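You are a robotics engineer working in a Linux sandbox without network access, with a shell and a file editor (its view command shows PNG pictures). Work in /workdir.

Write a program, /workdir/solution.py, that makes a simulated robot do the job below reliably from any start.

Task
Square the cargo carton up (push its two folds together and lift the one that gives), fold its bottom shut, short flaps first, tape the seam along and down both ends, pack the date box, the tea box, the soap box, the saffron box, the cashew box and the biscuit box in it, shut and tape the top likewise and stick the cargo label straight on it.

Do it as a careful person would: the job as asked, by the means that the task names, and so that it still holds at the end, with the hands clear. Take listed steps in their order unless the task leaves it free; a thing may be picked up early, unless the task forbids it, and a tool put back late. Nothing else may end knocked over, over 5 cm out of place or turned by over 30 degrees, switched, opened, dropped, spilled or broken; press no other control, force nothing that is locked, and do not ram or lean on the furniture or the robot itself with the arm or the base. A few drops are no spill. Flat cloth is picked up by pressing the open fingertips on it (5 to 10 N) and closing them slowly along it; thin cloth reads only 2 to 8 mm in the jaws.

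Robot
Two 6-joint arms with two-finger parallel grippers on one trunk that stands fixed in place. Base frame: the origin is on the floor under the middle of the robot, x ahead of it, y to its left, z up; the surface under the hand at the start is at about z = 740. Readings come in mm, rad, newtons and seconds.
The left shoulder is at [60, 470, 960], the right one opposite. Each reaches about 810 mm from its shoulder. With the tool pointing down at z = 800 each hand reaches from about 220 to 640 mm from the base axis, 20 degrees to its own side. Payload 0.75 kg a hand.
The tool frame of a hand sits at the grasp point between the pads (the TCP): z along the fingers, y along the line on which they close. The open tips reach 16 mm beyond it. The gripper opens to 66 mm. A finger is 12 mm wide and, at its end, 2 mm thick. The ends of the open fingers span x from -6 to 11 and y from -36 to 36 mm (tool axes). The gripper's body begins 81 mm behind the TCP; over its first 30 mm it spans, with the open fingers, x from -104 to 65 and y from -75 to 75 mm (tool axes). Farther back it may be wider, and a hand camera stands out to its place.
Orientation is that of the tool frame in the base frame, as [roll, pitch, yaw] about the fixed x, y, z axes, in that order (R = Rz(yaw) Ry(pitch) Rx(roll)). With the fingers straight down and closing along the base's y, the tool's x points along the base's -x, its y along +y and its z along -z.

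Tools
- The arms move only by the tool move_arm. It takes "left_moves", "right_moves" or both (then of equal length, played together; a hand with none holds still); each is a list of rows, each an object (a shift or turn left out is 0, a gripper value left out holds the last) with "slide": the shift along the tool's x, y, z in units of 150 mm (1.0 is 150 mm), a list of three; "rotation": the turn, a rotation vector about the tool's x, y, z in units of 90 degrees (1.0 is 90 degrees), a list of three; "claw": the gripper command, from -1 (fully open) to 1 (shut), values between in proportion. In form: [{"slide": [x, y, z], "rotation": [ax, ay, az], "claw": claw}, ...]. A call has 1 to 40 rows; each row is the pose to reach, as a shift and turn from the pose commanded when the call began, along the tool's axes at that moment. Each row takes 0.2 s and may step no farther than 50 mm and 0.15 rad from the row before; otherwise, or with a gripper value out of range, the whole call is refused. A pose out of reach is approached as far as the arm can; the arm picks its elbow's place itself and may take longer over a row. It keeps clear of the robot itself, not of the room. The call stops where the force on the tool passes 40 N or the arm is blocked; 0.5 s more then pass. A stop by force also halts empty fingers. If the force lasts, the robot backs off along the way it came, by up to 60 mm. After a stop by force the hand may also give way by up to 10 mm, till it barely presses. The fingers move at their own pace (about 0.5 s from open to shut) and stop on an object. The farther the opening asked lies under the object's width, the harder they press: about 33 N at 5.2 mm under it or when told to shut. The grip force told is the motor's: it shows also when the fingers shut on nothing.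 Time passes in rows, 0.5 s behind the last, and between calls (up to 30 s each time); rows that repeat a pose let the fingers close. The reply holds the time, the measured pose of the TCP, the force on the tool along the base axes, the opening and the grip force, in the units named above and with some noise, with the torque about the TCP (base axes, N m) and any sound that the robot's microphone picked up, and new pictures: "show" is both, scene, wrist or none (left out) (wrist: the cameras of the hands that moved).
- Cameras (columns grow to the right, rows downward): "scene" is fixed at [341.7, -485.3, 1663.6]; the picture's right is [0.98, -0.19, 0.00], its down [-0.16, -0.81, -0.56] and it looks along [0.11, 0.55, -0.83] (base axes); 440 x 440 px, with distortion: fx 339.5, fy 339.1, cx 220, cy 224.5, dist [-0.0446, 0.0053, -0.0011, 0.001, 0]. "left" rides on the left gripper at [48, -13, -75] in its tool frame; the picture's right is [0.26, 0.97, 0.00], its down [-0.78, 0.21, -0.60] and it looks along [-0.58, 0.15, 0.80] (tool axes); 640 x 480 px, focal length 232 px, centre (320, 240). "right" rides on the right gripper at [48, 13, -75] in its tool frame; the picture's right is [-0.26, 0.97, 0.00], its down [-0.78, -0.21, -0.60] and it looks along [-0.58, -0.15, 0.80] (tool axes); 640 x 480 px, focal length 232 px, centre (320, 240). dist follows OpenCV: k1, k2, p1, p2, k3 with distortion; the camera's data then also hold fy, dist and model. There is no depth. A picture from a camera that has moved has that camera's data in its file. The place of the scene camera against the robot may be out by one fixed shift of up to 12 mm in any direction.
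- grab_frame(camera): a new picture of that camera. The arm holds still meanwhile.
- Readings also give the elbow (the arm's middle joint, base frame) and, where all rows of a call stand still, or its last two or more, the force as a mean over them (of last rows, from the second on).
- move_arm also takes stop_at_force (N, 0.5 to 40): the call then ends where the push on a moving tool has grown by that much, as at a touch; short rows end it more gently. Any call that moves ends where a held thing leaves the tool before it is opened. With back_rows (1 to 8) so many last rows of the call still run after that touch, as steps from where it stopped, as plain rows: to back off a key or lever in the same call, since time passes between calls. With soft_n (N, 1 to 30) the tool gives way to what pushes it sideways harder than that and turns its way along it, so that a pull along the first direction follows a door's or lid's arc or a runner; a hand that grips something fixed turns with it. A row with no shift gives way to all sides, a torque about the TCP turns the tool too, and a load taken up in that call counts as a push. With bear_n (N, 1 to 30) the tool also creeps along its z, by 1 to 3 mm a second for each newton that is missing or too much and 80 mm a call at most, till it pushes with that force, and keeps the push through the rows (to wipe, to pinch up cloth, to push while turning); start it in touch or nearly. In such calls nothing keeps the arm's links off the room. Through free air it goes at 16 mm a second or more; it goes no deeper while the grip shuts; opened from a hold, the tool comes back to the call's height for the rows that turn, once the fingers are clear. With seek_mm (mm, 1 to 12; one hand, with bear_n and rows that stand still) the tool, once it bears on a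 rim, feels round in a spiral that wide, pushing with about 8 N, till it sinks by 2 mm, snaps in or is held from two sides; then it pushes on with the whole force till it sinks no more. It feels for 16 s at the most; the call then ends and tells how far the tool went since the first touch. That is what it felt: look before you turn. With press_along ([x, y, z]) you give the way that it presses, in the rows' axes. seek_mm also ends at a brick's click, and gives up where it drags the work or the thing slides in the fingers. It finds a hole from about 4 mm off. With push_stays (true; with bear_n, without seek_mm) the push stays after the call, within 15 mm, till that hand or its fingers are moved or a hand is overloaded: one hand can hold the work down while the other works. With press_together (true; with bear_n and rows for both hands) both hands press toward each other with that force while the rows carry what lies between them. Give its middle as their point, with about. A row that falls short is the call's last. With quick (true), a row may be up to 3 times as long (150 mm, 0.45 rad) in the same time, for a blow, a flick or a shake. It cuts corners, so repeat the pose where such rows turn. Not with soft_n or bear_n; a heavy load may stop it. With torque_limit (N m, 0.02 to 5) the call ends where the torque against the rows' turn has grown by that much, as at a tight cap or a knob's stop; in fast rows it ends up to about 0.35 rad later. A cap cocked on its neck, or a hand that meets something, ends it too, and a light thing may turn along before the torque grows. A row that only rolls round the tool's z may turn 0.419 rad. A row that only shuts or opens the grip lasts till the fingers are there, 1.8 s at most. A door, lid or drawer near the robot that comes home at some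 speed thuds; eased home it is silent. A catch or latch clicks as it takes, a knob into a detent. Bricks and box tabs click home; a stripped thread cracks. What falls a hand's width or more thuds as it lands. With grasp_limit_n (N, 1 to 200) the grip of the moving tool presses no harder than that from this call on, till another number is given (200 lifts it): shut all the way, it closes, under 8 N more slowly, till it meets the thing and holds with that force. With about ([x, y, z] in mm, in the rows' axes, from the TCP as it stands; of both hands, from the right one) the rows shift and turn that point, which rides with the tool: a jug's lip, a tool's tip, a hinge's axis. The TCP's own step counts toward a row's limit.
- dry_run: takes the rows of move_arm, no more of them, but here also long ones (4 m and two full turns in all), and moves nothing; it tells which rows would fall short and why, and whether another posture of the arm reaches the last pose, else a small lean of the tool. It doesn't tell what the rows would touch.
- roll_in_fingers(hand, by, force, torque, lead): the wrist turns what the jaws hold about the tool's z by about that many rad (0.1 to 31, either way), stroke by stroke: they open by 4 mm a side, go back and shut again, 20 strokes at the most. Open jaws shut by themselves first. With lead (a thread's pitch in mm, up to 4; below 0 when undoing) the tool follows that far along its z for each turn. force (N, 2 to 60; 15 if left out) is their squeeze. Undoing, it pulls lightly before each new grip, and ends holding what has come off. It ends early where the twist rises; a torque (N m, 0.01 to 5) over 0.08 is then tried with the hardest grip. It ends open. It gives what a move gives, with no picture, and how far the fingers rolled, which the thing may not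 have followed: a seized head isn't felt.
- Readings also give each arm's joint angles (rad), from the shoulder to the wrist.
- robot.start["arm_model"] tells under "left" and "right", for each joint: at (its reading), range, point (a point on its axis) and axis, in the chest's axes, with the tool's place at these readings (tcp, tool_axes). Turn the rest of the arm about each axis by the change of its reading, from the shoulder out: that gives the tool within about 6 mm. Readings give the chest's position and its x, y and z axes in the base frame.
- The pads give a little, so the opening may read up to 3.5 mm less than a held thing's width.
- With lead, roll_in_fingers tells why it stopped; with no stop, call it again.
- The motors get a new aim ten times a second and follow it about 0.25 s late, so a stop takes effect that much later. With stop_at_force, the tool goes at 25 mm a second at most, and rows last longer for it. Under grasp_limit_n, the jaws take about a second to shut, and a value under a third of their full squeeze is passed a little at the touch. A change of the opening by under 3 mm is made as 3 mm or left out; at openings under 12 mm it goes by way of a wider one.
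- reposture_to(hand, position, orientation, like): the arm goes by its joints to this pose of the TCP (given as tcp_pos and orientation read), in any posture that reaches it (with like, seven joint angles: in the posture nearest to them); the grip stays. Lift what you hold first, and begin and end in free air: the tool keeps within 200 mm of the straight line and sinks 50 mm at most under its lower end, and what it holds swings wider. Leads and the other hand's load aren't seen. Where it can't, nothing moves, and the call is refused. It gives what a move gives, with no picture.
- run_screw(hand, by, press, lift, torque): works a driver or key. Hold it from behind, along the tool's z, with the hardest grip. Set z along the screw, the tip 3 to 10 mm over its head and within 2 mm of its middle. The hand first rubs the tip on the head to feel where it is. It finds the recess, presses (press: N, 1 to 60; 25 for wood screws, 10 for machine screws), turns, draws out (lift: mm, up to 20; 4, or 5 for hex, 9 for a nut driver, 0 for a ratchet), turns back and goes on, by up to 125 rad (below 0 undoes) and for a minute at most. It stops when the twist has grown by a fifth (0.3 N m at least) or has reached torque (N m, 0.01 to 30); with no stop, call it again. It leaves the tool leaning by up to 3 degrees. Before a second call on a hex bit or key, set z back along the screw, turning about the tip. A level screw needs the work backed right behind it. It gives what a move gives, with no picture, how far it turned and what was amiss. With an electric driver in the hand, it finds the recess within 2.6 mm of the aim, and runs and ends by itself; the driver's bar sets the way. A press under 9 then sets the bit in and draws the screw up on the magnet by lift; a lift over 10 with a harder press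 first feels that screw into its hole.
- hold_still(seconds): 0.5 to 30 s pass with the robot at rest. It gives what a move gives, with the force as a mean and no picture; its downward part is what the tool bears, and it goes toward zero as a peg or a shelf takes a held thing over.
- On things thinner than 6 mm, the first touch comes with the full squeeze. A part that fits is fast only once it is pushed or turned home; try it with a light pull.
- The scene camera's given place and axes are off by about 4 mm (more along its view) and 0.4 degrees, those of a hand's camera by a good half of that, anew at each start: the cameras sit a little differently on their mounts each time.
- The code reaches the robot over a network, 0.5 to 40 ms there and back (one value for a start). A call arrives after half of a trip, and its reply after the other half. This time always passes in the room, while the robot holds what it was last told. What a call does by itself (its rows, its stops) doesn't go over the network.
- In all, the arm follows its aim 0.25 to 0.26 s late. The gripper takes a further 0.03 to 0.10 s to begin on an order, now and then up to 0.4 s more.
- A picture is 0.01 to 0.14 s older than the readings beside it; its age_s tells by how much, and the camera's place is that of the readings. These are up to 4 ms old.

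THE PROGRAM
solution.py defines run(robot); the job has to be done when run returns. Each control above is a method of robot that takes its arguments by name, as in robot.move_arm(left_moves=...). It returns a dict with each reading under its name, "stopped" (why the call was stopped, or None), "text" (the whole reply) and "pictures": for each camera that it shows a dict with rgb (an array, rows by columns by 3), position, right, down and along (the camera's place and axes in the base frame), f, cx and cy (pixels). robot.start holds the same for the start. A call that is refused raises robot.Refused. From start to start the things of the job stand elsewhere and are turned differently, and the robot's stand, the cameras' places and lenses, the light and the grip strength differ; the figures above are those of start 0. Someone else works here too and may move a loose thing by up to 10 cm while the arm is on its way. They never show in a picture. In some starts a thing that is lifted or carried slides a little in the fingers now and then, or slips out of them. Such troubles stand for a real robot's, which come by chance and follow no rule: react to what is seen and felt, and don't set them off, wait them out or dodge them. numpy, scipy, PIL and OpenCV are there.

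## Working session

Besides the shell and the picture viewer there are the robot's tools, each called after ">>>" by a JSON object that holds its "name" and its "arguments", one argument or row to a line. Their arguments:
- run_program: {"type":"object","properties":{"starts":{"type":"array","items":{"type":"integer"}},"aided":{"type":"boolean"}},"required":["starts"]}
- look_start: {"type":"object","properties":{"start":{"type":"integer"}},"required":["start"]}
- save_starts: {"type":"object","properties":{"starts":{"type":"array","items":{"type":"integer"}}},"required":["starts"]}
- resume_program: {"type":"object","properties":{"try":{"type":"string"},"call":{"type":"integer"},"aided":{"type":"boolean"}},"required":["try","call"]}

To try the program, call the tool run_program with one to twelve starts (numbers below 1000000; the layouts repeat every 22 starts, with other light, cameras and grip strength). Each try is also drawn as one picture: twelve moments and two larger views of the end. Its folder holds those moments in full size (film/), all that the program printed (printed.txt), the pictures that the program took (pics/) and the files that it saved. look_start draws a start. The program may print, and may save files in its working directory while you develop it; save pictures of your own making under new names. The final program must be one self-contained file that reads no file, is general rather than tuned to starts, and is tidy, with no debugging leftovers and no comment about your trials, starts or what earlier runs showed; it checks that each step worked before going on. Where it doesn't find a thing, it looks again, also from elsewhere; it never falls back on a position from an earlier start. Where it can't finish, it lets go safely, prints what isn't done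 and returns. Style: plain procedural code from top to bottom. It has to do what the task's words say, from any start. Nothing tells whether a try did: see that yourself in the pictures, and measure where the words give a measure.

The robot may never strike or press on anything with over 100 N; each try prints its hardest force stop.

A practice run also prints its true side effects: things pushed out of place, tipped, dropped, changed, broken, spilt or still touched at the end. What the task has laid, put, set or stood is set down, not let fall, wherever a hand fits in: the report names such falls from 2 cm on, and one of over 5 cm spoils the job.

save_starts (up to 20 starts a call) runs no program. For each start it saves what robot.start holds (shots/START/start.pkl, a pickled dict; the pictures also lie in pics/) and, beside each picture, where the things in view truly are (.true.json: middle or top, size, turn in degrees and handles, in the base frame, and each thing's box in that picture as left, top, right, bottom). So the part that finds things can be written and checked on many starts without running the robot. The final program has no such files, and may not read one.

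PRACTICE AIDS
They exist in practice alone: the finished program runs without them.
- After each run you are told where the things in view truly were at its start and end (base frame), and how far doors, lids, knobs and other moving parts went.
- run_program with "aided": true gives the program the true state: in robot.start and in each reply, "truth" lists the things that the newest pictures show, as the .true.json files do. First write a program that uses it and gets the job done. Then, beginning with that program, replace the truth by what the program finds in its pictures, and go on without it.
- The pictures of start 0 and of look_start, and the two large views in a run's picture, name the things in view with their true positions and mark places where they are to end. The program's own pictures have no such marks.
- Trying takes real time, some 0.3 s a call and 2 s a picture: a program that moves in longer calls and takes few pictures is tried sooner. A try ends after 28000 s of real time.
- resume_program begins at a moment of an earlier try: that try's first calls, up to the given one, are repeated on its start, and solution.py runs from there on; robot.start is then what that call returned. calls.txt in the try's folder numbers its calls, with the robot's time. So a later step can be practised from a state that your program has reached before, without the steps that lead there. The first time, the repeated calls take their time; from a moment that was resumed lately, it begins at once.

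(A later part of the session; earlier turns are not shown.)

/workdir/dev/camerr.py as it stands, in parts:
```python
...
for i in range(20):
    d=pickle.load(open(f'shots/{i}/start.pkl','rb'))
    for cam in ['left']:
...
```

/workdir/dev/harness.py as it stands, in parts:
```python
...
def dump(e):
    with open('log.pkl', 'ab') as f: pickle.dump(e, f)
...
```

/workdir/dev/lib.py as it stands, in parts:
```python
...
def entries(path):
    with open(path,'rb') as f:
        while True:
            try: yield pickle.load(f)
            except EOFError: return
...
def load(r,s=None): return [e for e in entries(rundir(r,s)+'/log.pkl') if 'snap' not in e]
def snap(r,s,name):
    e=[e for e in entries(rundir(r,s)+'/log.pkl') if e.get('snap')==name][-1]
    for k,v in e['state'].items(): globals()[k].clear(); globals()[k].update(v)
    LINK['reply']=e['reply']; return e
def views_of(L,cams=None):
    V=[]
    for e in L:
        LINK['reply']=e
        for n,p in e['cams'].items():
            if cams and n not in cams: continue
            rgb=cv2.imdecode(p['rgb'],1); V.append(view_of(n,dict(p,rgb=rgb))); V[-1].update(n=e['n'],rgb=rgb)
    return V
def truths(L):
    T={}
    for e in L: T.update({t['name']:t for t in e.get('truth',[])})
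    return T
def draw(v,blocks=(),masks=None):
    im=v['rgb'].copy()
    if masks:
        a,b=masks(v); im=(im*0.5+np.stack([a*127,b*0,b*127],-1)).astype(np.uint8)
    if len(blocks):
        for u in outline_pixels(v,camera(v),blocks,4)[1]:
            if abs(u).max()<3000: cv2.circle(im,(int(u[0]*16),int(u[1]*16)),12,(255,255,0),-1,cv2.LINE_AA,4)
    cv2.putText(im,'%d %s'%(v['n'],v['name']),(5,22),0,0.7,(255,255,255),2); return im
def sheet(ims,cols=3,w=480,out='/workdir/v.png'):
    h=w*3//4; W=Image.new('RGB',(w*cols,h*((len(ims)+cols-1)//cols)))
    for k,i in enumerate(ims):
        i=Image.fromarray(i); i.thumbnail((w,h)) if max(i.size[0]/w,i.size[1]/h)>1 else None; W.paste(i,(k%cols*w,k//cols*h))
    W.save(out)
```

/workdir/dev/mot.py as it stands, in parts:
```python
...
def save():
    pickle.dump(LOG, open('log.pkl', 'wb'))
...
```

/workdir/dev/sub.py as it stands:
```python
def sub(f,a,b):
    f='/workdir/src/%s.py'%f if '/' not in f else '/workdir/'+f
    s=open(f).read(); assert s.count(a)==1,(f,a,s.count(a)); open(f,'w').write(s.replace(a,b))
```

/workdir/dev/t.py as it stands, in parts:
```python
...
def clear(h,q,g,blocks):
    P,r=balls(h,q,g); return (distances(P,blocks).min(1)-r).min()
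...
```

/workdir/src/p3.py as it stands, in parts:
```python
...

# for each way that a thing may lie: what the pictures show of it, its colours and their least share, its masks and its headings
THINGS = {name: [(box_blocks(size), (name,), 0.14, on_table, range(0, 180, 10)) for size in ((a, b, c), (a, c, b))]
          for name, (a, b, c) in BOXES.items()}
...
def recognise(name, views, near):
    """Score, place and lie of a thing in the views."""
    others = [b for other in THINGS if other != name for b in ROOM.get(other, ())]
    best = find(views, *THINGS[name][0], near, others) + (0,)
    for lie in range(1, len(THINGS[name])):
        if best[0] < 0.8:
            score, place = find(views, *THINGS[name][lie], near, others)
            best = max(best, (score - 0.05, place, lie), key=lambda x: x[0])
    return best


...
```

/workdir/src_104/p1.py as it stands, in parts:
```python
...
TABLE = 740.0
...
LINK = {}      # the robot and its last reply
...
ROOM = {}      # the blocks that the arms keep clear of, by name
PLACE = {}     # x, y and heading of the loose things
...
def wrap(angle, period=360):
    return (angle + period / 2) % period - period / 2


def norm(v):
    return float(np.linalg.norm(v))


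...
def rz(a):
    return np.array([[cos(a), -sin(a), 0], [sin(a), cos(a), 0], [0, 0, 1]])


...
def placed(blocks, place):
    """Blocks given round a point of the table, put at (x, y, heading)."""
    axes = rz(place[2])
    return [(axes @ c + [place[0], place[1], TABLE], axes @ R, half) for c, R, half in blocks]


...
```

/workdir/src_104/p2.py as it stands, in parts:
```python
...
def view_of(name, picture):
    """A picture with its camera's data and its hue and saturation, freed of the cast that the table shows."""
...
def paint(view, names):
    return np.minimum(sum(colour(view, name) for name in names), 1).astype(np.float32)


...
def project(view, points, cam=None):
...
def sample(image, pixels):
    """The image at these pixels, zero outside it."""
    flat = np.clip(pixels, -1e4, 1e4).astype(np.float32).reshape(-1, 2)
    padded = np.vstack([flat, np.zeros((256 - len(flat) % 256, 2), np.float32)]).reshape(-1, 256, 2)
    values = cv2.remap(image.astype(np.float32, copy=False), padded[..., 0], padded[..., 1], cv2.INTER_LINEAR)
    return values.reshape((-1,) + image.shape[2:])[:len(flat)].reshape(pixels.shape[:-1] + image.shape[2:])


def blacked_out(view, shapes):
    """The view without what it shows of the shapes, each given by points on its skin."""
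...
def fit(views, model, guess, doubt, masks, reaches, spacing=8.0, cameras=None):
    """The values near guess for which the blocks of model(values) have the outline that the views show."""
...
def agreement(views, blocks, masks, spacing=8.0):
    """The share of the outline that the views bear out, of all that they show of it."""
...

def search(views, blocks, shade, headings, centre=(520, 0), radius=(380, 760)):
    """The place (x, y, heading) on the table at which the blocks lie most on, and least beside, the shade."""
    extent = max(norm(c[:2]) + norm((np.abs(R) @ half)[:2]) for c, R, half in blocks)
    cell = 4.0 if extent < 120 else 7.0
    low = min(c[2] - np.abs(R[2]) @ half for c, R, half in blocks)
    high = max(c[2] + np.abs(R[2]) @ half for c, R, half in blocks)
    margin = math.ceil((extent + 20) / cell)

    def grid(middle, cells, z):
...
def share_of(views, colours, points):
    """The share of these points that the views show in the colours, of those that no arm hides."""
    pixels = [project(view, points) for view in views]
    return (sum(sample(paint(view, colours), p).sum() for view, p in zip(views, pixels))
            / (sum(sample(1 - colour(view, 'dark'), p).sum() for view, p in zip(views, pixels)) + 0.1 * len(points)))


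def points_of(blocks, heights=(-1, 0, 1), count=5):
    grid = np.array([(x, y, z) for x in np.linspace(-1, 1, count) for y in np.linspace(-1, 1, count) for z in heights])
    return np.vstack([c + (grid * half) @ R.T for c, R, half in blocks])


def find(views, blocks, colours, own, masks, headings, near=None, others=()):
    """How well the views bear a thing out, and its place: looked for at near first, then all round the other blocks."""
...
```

View /workdir/v.png

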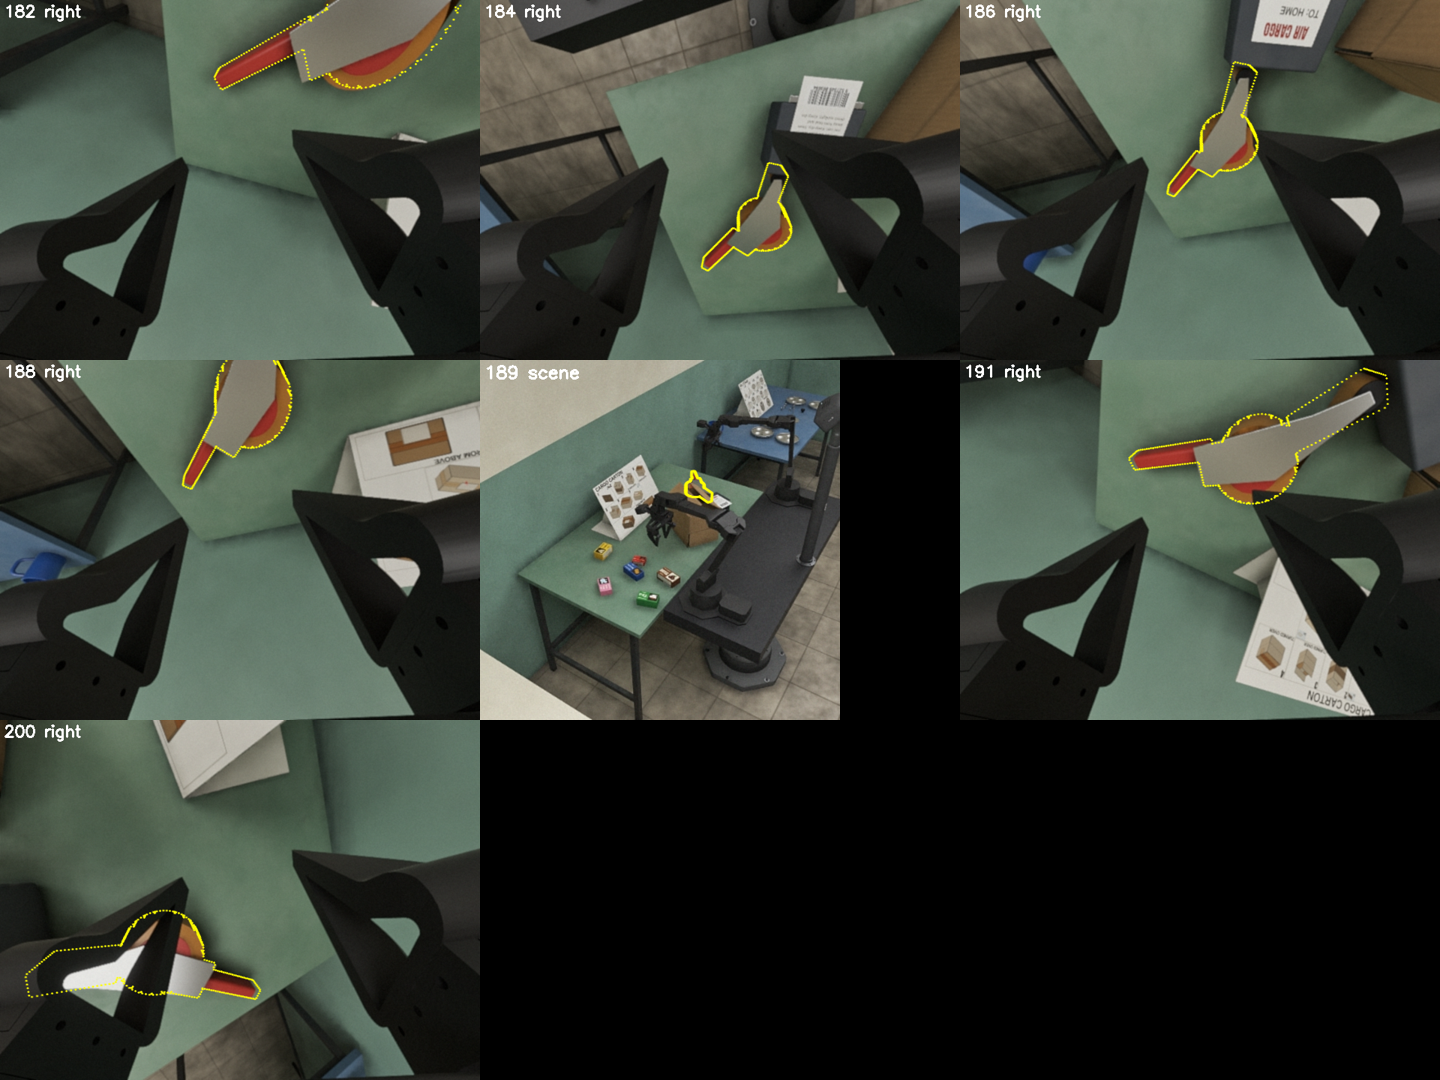

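```bash
cd /workdir && cat > /tmp/c.py <<'E'
exec(open('/workdir/dev/lib.py').read())
r,s=sys.argv[1],int(sys.argv[2]); ns=eval(sys.argv[3])
L=load(r,s); snap(r,s,'end')
print({k:np.round(v) for k,v in PLACE.items()})
V=views_of([e for e in L if e['n'] in ns])
t=truths([e for e in L if e['n']<=max(ns)])['red tape gun']; print(t['centre'],t['yaw'],t['tilt'])
others=[b for other in THINGS if other != 'gun' for b in ROOM.get(other, ())]
hidden=[points_of([(c, R, half + 6)], (-1, 1), 3) for c, R, half in others]
B=[blacked_out(v,hidden) for v in V]
ims=[]
for k in range(3):
    blocks,colours,own,masks,headings=THINGS['gun'][k]
    shade=lambda view: paint(view, colours) - masks(view)[1]
    p=search(B,blocks,shade,headings); print(k,'search',p,'find',find(V,*THINGS['gun'][k],None,others))
for v in B:
    sh=shade(v); im=v['rgb'].copy()//2; im[...,0]+=(np.clip(sh,0,1)*127).astype(np.uint8); im[...,2]+=(np.clip(-sh,0,1)*127).astype(np.uint8)
    ims.append(draw(dict(v,rgb=im),placed(blocks,p)))
sheet(ims,2 if len(ims)<5 else 3)
E
python3 /tmp/c.py 105 142 "range(184,190)"
```

```text
{'carton': array([394., -33., 147.]), 'leaflet': array([661.,  32.,   0.]), 'gun': array([ 585., -273.,   29.]), 'label': array([ 352., -262.,  -18.]), 'date': array([300., 358., 167.]), 'tea': array([300., 532.,  16.]), 'soap': array([514., 558., 137.]), 'saffron': array([486., 323.,  19.]), 'cashew': array([669., 368.,  94.]), 'biscuit': array([459., 410., 166.]), 'gun at first': array([ 583., -358.,  100.])}
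[572.0, -392.0, 767.0] 132.0 175
0 search [ 506. -420.  140.] find (np.float32(0.0), array([ 506. , -404.1,  134.9]))
1 search [142. 728. 110.] find (np.float32(0.0), array([143. , 727.8, 111.2]))
2 search [142. 672. 140.] find (np.float32(0.0), array([152.3, 693.3, 131.4]))
```

View /workdir/v.png

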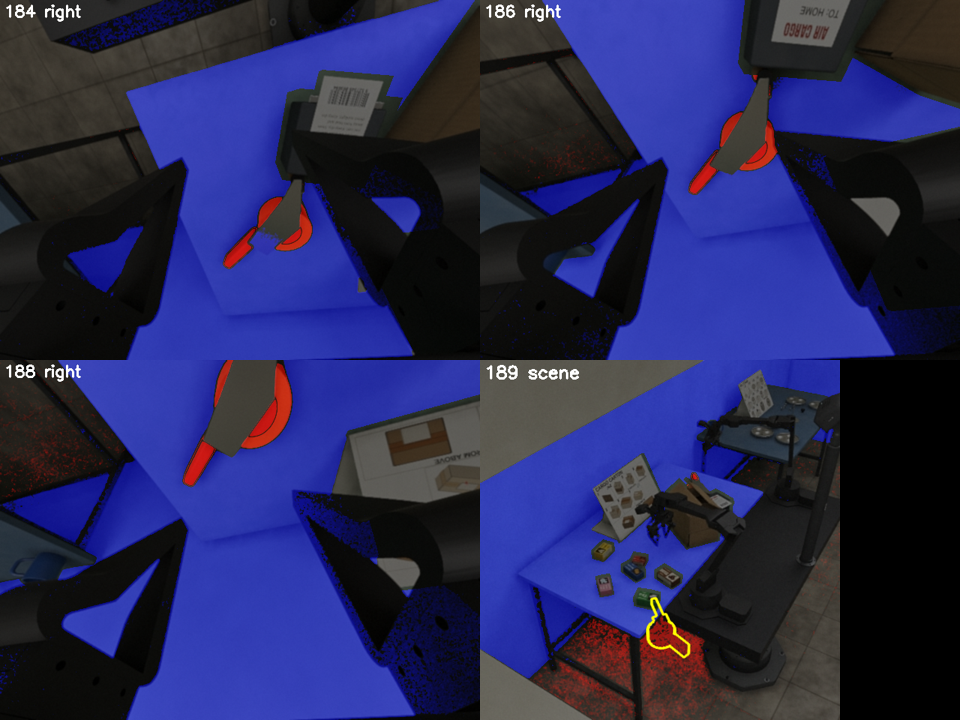

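```bash
cd /workdir && ls shots | wc -l && cat > /tmp/d.py <<'E'
exec(open('/workdir/dev/lib.py').read())
ims=[]
seen={}
for d in sorted(glob.glob('/workdir/shots/*'),key=lambda d:int(d.split('/')[-1])):
    s=int(d.split('/')[-1])
    if s%22 in seen or not os.path.exists(d+'/start.pkl'): continue
    seen[s%22]=s
    st=pickle.load(open(d+'/start.pkl','rb')); LINK['reply']=st
    v=view_of('scene',st['pictures']['scene'])
    x,y=np.meshgrid(np.arange(60,940,4.),np.arange(-900,900,4.),indexing='ij')
    P=np.stack([x,y,np.full_like(x,TABLE)],-1)
    im=sample(st['pictures']['scene']['rgb'],project(v,P)).astype(np.uint8)
    for yy in(-700,-600,-500,500,600,700): im[:,int((yy+900)/4)]=(255,0,0) if abs(yy)==600 else (255,255,0)
    im[int((200-60)/4)]=(255,0,0)
    im=im[::-1,::-1].copy(); cv2.putText(im,str(s),(5,22),0,0.7,(255,255,255),2); ims.append(im)
W=np.vstack([np.hstack(ims[i:i+3]) for i in range(0,len(ims)//3*3,3)]); Image.fromarray(W).save('/workdir/v.png'); print(seen)
E
python3 /tmp/d.py
```

```text
20
{0: 0, 1: 1, 2: 2, 3: 3, 4: 4, 5: 5, 6: 6, 7: 7, 8: 8, 9: 9, 10: 10, 11: 11, 12: 12, 13: 13, 14: 14, 15: 15, 16: 16, 17: 17, 18: 18, 19: 19}
```

View /workdir/v.png

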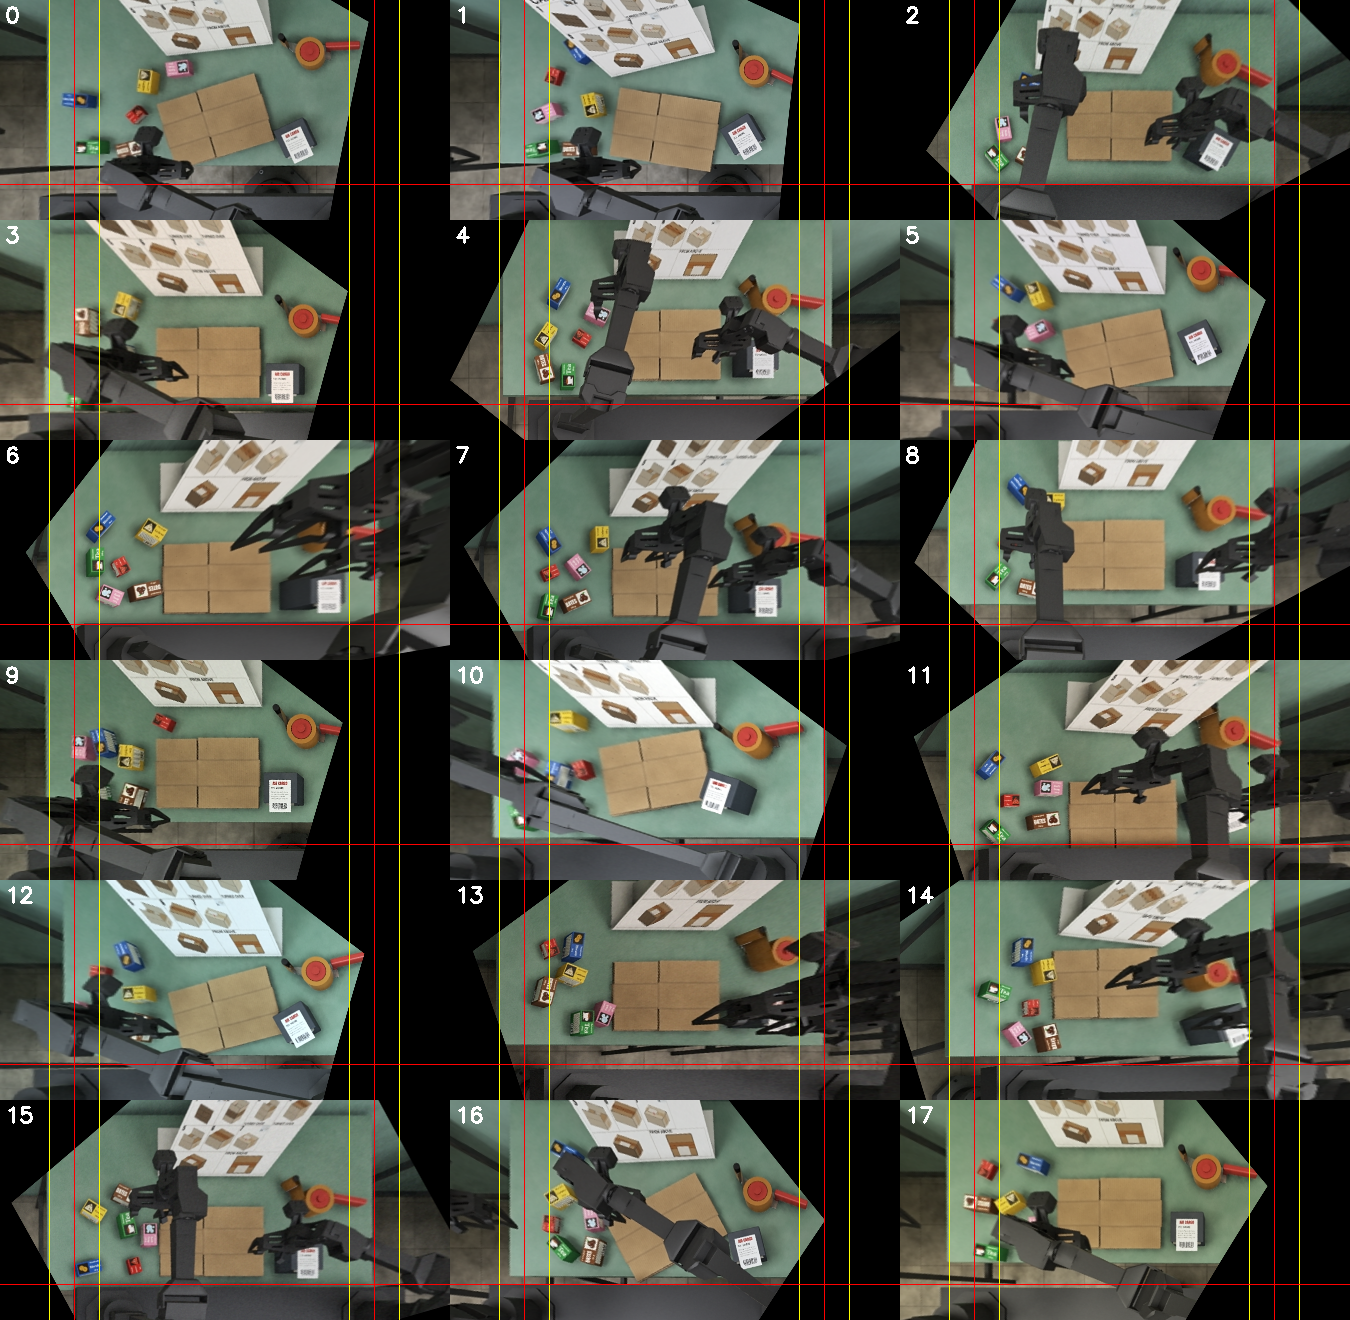

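```bash
cd /workdir && cat > dev/gunset.py <<'E'
exec(open('/workdir/dev/lib.py').read())
cases=[]
for f in sorted(glob.glob('/workdir/runs/*/log.pkl')):
    name=f.split('/')[-2]
    try: E=list(entries(f))
    except Exception: continue
    state=None; group=[]; T=None; k=0
    for e in E:
        if 'snap' in e:
            if e['snap']!='end': state=e['state']
            continue
        for t in e.get('truth',[]):
            if 'gun' in t['name']: T=t
        if not e['cams'] or state is None or 'gun' not in state.get('PLACE',{}): continue
        tag=e['tag'].split('/')
        if 'sweep' in tag and 'right' in e['cams']: group.append(e); continue
        if group and 'scene' in e['cams']: kind,g='sweep',group+[e]
        elif 'look_at' in tag and 'right' in e['cams']: kind,g='near',[e]
        else: group=[]; continue
        group=[]
        if T is None or T['centre'][2]>830 or T['centre'][2]<740: continue
        k+=1
        if k<=6: cases.append(dict(name=name,kind=kind,L=[{a:b for a,b in x.items() if a!='truth'} for x in g],state=state,truth=T))
pickle.dump(cases,open('/tmp/gunset.pkl','wb'))
import collections
print(len(cases),collections.Counter((c['kind'],round(c['truth']['tilt']/30)*30) for c in cases))
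print(sorted({c['name'] for c in cases}))
E
python3 dev/gunset.py; ls -la /tmp/gunset.pkl
```

```text
Traceback (most recent call last):
  File "/workdir/dev/gunset.py", line 12, in <module>
    for t in e.get('truth',[]):
             ^^^^^
AttributeError: 'list' object has no attribute 'get'
ls: cannot access '/tmp/gunset.pkl': No such file or directory
```

```bash
cd /workdir && sed -i "s/    state=None; group=\[\]; T=None; k=0/    if not E or not isinstance(E[0],dict): continue\n    state=None; group=[]; T=None; k=0/" dev/gunset.py && python3 dev/gunset.py; ls -la /tmp/gunset.pkl
```

```text
115 Counter({('near', 0): 45, ('near', 90): 22, ('sweep', 180): 21, ('near', 180): 14, ('sweep', 90): 7, ('sweep', 0): 6})
['084_start14', '089_start53', '089_start55', '090_start57', '091_start67', '091_start68', '091_start70', '091_start77', '091_start78', '092_start80', '093_start88', '094_start81', '104_start138', '104_start140', '104_start141', '104_start142', '104_start143', '104_start147', '104_start149', '105_start104', '105_start110', '105_start135', '105_start137', '105_start142', '105_start80', '105_start88']
-rw-r--r-- 1 agent agent 81207558 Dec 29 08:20 /tmp/gunset.pkl
```

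```bash
cd /workdir && cat > dev/guneval.py <<'E'
exec(open('/workdir/dev/lib.py').read())
for f in sys.argv[2:]: exec(open(f).read())
from multiprocessing import Pool
cv2.setNumThreads(1)
C=pickle.load(open('/tmp/gunset.pkl','rb'))
def setup(c):
    for k,v in c['state'].items(): globals()[k].clear(); globals()[k].update(v)
    t=c['truth']; lie=0 if t['tilt']<30 else 2 if t['tilt']>150 else 1
    off={0:(29,9),1:(29,0),2:(31,-9)}[lie]
    hub=np.r_[np.array(t['centre'][:2])+(rz(t['yaw'])@[*off,0])[:2],t['yaw']]
    return views_of(c['L']),hub,lie
def one(i):
    c=C[i]; V,hub,lie=setup(c); t0=time.time()
    sc,pl,l=recognise('gun',V,None if c['kind']=='sweep' else hub+[8,-8,4])
    err=norm(pl[:2]-hub[:2]); a=wrap(pl[2]-hub[2])
    ok=l==lie and err<30 and abs(a)<12
    return i,c['name'],c['L'][-1]['n'],c['kind'],lie,l,round(float(sc),2),round(err),round(a),ok,round(time.time()-t0,1)
if __name__=='__main__':
    sel=[i for i,c in enumerate(C) if eval(sys.argv[1],dict(kind=c['kind'],tilt=c['truth']['tilt'],i=i))]
    with Pool(2) as p: R=p.map(one,sel,1)
    for r in R:
        if not(r[9] and r[6]>0.6): print(*r)
    print('n',len(R),'good>.6',sum(r[9] and r[6]>.6 for r in R),'good>.42',sum(r[9] and r[6]>.42 for r in R),'wrong>.42',sum(not r[9] and r[6]>.42 for r in R),'wrong>.6',sum(not r[9] and r[6]>.6 for r in R),'time',round(np.mean([r[10] for r in R]),1))
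E
time python3 dev/guneval.py "kind=='sweep'"
```

```text
1 084_start14 165 sweep 0 0 0.36 3 0 True 6.8
3 084_start14 173 sweep 0 0 0.5 4 0 True 6.4
5 084_start14 181 sweep 0 0 0.0 1106 -134 False 5.4
17 091_start67 191 sweep 2 2 0.6 7 -1 True 6.2
19 091_start67 200 sweep 2 0 0.0 397 -137 False 6.6
24 091_start68 195 sweep 2 2 0.57 4 0 True 5.6
27 091_start70 172 sweep 2 2 0.57 9 1 True 5.4
29 091_start70 181 sweep 2 0 0.0 103 -142 False 6.2
36 091_start77 181 sweep 2 2 0.56 5 -2 True 5.4
37 091_start77 188 sweep 2 2 0.56 5 -2 True 5.2
40 091_start78 178 sweep 2 0 0.0 1316 174 False 5.7
50 094_start81 177 sweep 1 0 0.18 276 62 False 5.6
52 094_start81 186 sweep 1 0 0.11 121 -153 False 6.5
54 094_start81 195 sweep 1 0 0.0 1009 -153 False 5.5
81 105_start110 184 sweep 1 2 0.32 53 -12 False 5.2
83 105_start110 193 sweep 1 2 0.35 49 -9 False 5.3
85 105_start110 202 sweep 1 2 0.37 48 -8 False 5.9
87 105_start135 189 sweep 2 0 0.0 252 179 False 5.8
89 105_start135 198 sweep 2 0 0.0 822 158 False 5.9
90 105_start135 205 sweep 2 0 0.0 822 158 False 6.7
112 105_start88 220 sweep 2 0 0.0 526 -80 False 4.8
114 105_start88 232 sweep 2 0 0.0 526 -79 False 5.6
n 34 good>.6 12 good>.42 18 wrong>.42 0 wrong>.6 0 time 5.5
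real	1m38.492s
user	3m7.165s
sys	0m2.089s
```

```bash
cd /workdir && cp -r src src_105 && cat > /tmp/e.py <<'E'
exec(open('/workdir/dev/sub.py').read())
sub('p2',"centre=(520, 0), radius=(380, 760)","centre=(540, 30), radius=(330, 640)")
sub('p3',"others = [b for other in THINGS if other != name for b in ROOM.get(other, ())]","others = [b for other in THINGS if other != name and other in PLACE for b in ROOM.get(other, ())]")
E
python3 /tmp/e.py; cat > /tmp/v1.py <<'E'
THINGS['gun'] = [THINGS['gun'][0]]+[(b,('red','tape'),o,m,h) for b,_,o,m,h in THINGS['gun'][1:]]
E
python3 dev/guneval.py "kind=='sweep'" | tail -22;  python3 dev/guneval.py "kind=='sweep'" /tmp/v1.py
```

```text
3 084_start14 173 sweep 0 0 0.5 4 0 True 5.5
5 084_start14 181 sweep 0 0 0.0 251 180 False 5.5
17 091_start67 191 sweep 2 2 0.6 7 -1 True 5.5
19 091_start67 200 sweep 2 0 0.0 284 -147 False 5.5
24 091_start68 195 sweep 2 2 0.57 4 0 True 4.9
27 091_start70 172 sweep 2 2 0.57 8 1 True 5.4
29 091_start70 181 sweep 2 0 0.0 90 -142 False 5.4
36 091_start77 181 sweep 2 2 0.56 5 -2 True 5.0
37 091_start77 188 sweep 2 2 0.56 4 -2 True 5.0
40 091_start78 178 sweep 2 0 0.0 1278 -6 False 4.8
50 094_start81 177 sweep 1 0 0.18 272 61 False 6.4
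52 094_start81 186 sweep 1 0 0.11 120 -153 False 5.6
54 094_start81 195 sweep 1 0 0.01 131 164 False 4.7
81 105_start110 184 sweep 1 2 0.32 54 -12 False 5.5
83 105_start110 193 sweep 1 2 0.35 49 -10 False 5.3
85 105_start110 202 sweep 1 2 0.37 48 -8 False 4.7
87 105_start135 189 sweep 2 0 0.0 916 158 False 4.7
89 105_start135 198 sweep 2 0 0.0 916 158 False 4.7
90 105_start135 205 sweep 2 0 0.0 916 158 False 5.4
112 105_start88 220 sweep 2 0 0.0 10 -18 False 4.9
114 105_start88 232 sweep 2 0 0.0 9 -20 False 4.8
n 34 good>.6 12 good>.42 18 wrong>.42 0 wrong>.6 0 time 4.9
1 084_start14 165 sweep 0 0 0.36 3 0 True 4.6
3 084_start14 173 sweep 0 0 0.5 4 0 True 5.7
5 084_start14 181 sweep 0 0 0.0 251 180 False 5.0
17 091_start67 191 sweep 2 2 0.6 7 -1 True 4.9
19 091_start67 200 sweep 2 0 0.0 284 -147 False 5.0
24 091_start68 195 sweep 2 2 0.57 4 0 True 4.9
25 091_start68 202 sweep 2 2 0.41 3 -1 True 4.8
27 091_start70 172 sweep 2 2 0.57 8 1 True 4.7
29 091_start70 181 sweep 2 0 0.0 90 -142 False 5.9
36 091_start77 181 sweep 2 2 0.56 5 -2 True 4.9
37 091_start77 188 sweep 2 2 0.56 5 -2 True 4.7
40 091_start78 178 sweep 2 0 0.0 1278 -6 False 4.7
50 094_start81 177 sweep 1 0 0.18 272 61 False 6.2
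52 094_start81 186 sweep 1 0 0.11 120 -153 False 5.0
54 094_start81 195 sweep 1 0 0.01 131 164 False 7.0
81 105_start110 184 sweep 1 2 0.29 61 -14 False 5.1
83 105_start110 193 sweep 1 2 0.35 49 -10 False 5.2
85 105_start110 202 sweep 1 2 0.37 48 -8 False 7.0
87 105_start135 189 sweep 2 0 0.0 916 158 False 5.7
89 105_start135 198 sweep 2 2 0.5 7 -1 True 6.0
90 105_start135 205 sweep 2 0 0.0 916 158 False 5.1
114 105_start88 232 sweep 2 0 0.0 9 -20 False 5.3
n 34 good>.6 12 good>.42 19 wrong>.42 0 wrong>.6 0 time 4.9
```

```bash
cd /workdir && cat > dev/gunshow.py <<'E'
import sys
ids=eval(sys.argv[1]); 
src=open('/workdir/dev/guneval.py').read().split("if __name__")[0]; exec(src)
ims=[]
for i in ids:
    c=C[i]; V,hub,lie=setup(c)
    blocks,colours,own,masks,headings=THINGS['gun'][lie]
    sc,pl=find(V,*THINGS['gun'][lie],hub)
    pl2=fit(V,lambda v:placed(blocks,v),hub,(10,10,10),masks,(10,5,3),5.0); f=placed(blocks,pl2)
    print(i,c['name'],lie,'hub',np.round(hub),'near %.2f'%sc,np.round(pl),'fit',np.round(pl2),[round(float(agreement([v],f,masks,5.0)),2) for v in V],'share',[round(float(share_of(V, names, points_of([b], (0, 1), 12))),2) for b, names in zip(f[:4:3], (colours[:1], colours))])
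    others=[b for other in THINGS if other != 'gun' and other in PLACE for b in ROOM.get(other, ())]
    hidden=[points_of([(c, R, half + 6)], (-1, 1), 3) for c, R, half in others]
    for v in (V+V[-1:]*4)[:4] if c['kind']=='sweep' else V:
        b=blacked_out(v,hidden); im=v['rgb'].copy(); im[b['light']==0]//=3
        ims.append(draw(dict(v,rgb=im),f))
sheet(ims,4,360)
E
python3 dev/gunshow.py "[5,19,29,40,52]"
```

```text
5 084_start14 0 hub [ 533. -288.   74.] near 0.10 [ 533. -286.   74.] fit [ 533. -286.   74.] [0.84, 0.88, 0.0] share [0.51, 0.13]
19 091_start67 2 hub [ 542. -520.  157.] near 0.60 [ 535. -516.  159.] fit [ 536. -516.  157.] [0.0, 0.47, 0.63, 0.0] share [0.13, 0.85]
29 091_start70 2 hub [ 531. -530.  152.] near 0.78 [ 526. -528.  155.] fit [ 526. -528.  155.] [0.0, 0.39, 0.81, 0.0] share [0.27, 0.6]
40 091_start78 2 hub [ 544. -569.  146.] near 0.73 [ 531. -573.  148.] fit [ 531. -573.  147.] [0.54, 0.62, 0.8, 0.79] share [0.27, 0.74]
52 094_start81 1 hub [ 578. -219.  113.] near 0.09 [ 585. -222.  140.] fit [ 585. -226.  113.] [0.26, 0.21, 0.2, 0.24] share [0.01, 0.93]
```

View /workdir/v.png

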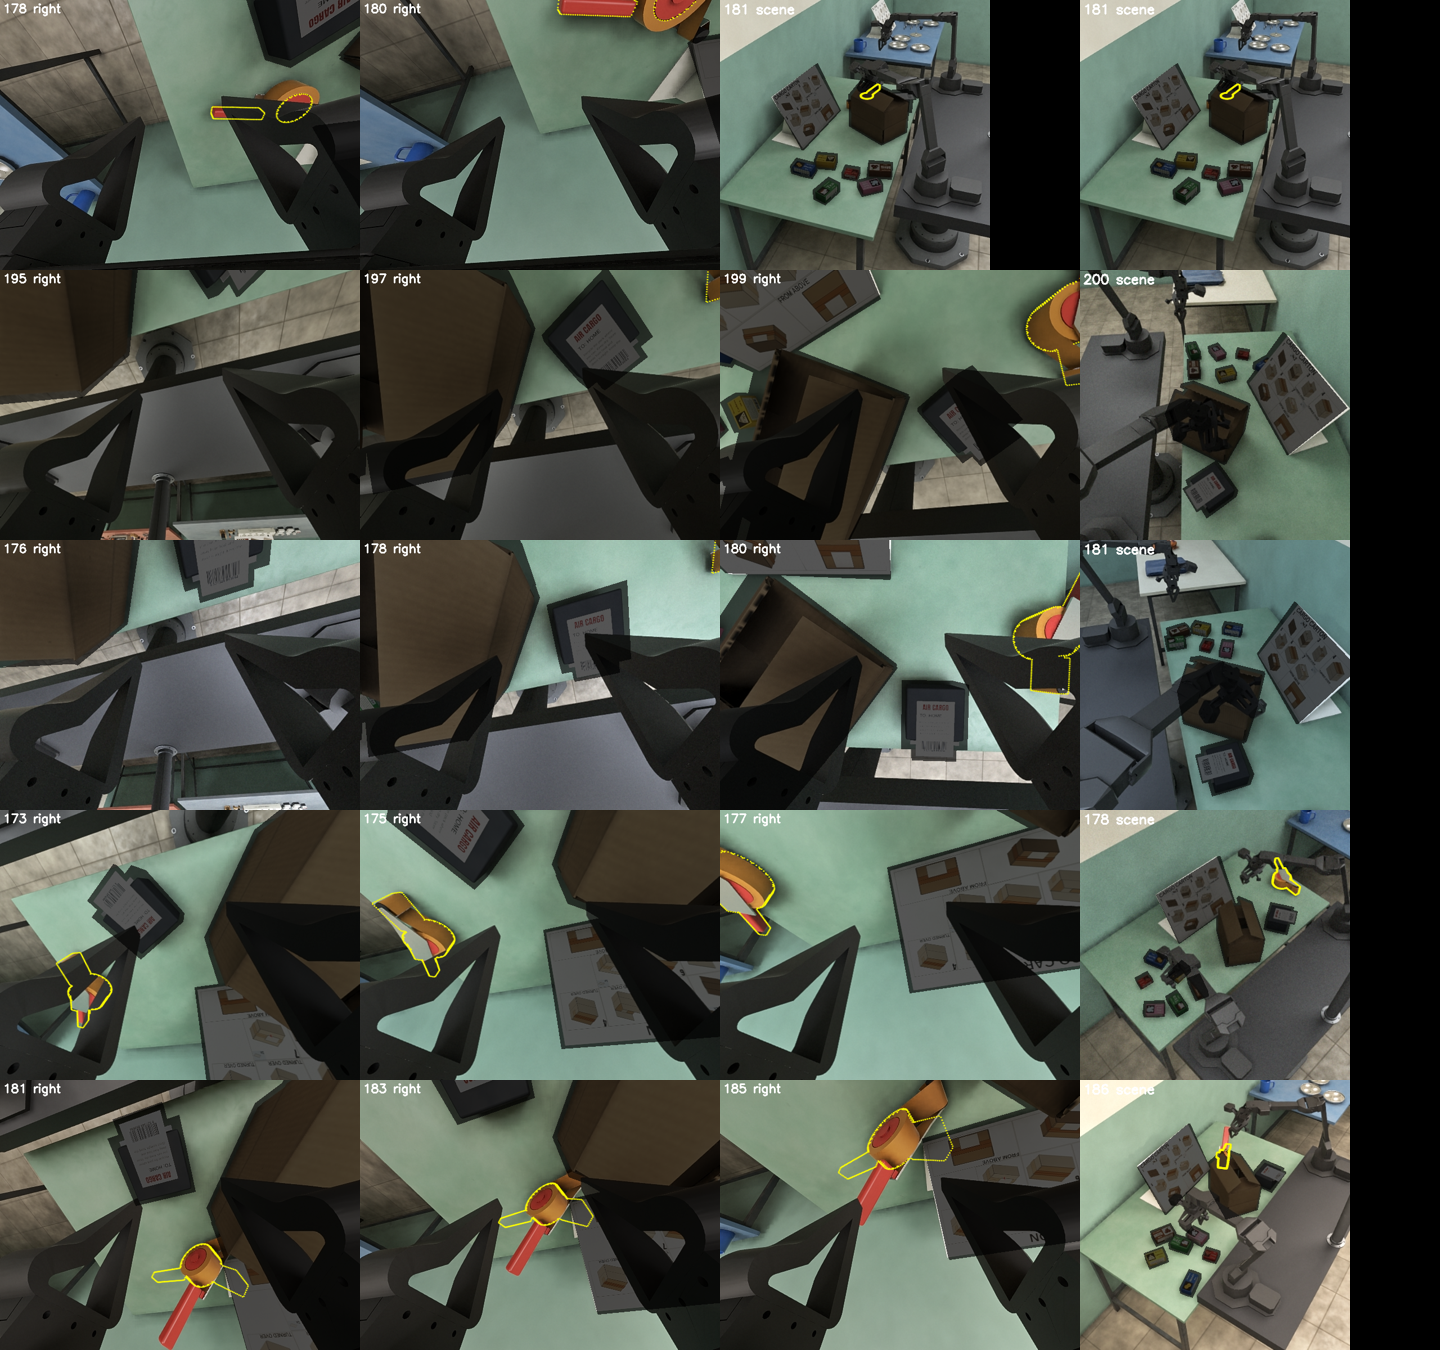

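```bash
cd /workdir && python3 dev/gunshow.py "[81,85,87,114]"; python3 - <<'E'
exec(open('/workdir/dev/lib.py').read())
L=load('105',110)
for e in L:
    if 158<=e['n']<=172: print(e['n'],e['call'],e['tag'].split('/')[-2:],np.round(e['right_tcp_pos']),round(e['right_finger_gap'],1),np.round(e['right_wrist_force']),e.get('stopped'),[ (t['centre'],t['yaw'],t['tilt']) for t in e.get('truth',[]) if 'gun' in t['name']])
E
```

```text
81 105_start110 1 hub [ 697. -382.   82.] near 0.36 [ 714. -382.   76.] fit [ 714. -382.   76.] [0.29, 0.35, 0.36, 0.45] share [0.68, 0.59]
85 105_start110 1 hub [ 697. -382.   82.] near 0.34 [ 712. -379.   77.] fit [ 712. -379.   77.] [0.26, 0.44, 0.33, 0.34] share [0.74, 0.62]
87 105_start135 2 hub [ 606. -299.  152.] near 0.60 [ 599. -296.  151.] fit [ 599. -296.  151.] [0.69, 0.64, 0.67, 0.21] share [0.55, 0.37]
114 105_start88 2 hub [ 620. -538.  169.] near 0.70 [ 622. -542.  168.] fit [ 622. -542.  168.] [0.62, 0.76, 0.61, 0.79] share [0.39, 0.51]
158 move_arm ['drag', 'drag:1105'] [ 626. -352.  883.] 56.1 [ 1.  0. -1.] None [([634.0, -391.0, 769.0], 79.0, 0)]
159 grab_frame ['drag', 'drag:1107'] [ 626. -352.  883.] 56.1 [ 1.  0. -1.] None [([634.0, -391.0, 769.0], 79.0, 0)]
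160 grab_frame ['drag', 'drag:1107'] [ 626. -352.  883.] 56.1 [ 1.  0. -1.] None [([634.0, -391.0, 769.0], 79.0, 0)]
161 move_arm ['travel', 'travel:481'] [ 633. -470.  845.] 44.1 [-2.  2.  0.] None [([634.0, -391.0, 769.0], 79.0, 0)]
162 grab_frame ['take_gun', 'come_over:982'] [ 633. -470.  845.] 44.1 [-2.  2.  0.] None [([634.0, -391.0, 769.0], 79.0, 0)]
163 grab_frame ['take_gun', 'come_over:982'] [ 633. -470.  845.] 44.1 [-2.  2.  0.] None [([634.0, -391.0, 769.0], 79.0, 0)]
164 move_arm ['tape_seam', 'take_gun:1522'] [ 633. -453.  799.] 44.1 [-0. -1.  2.] None [([634.0, -391.0, 769.0], 79.0, 0)]
165 move_arm ['tape_seam', 'take_gun:1523'] [ 638. -442.  770.] 44.1 [-1.  0.  1.] None [([634.0, -391.0, 769.0], 79.0, 0)]
166 move_arm ['take_gun', 'settle:392'] [ 635. -442.  766.] 44.1 [-6.  2.  1.] None [([634.0, -391.0, 769.0], 79.0, 0)]
167 move_arm ['tape_seam', 'take_gun:1525'] [ 635. -442.  766.] 21.6 [-6.  0. -0.] None [([632.0, -390.0, 769.0], 78.0, 0)]
168 move_arm ['tape_seam', 'take_gun:1532'] [ 634. -442.  785.] 21.6 [ 6. -2. -8.] None [([632.0, -390.0, 786.0], 79.0, 1)]
169 move_arm ['tape_seam', 'take_gun:1533'] [ 638. -442.  899.] 0.0 [ 0. -0. -2.] stopped in row 10 (right hand): the held thing left the tool; the commanded pose is now the measured one [([693.0, -411.0, 786.0], 82.0, 90)]
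170 grab_frame ['see_gun', 'see_gun:1501'] [ 638. -442.  899.] 0.0 [ 0. -0. -2.] None [([693.0, -411.0, 786.0], 82.0, 90)]
171 move_arm ['tape_seam', 'take_gun:1541'] [ 638. -442.  893.] 43.5 [-5.  2.  1.] None [([693.0, -411.0, 786.0], 82.0, 90)]
172 move_arm ['tape_seam', 'take_gun:1542'] [ 632. -471.  939.] 43.5 [ 0.  0. -2.] None [([693.0, -411.0, 786.0], 82.0, 90)]
```

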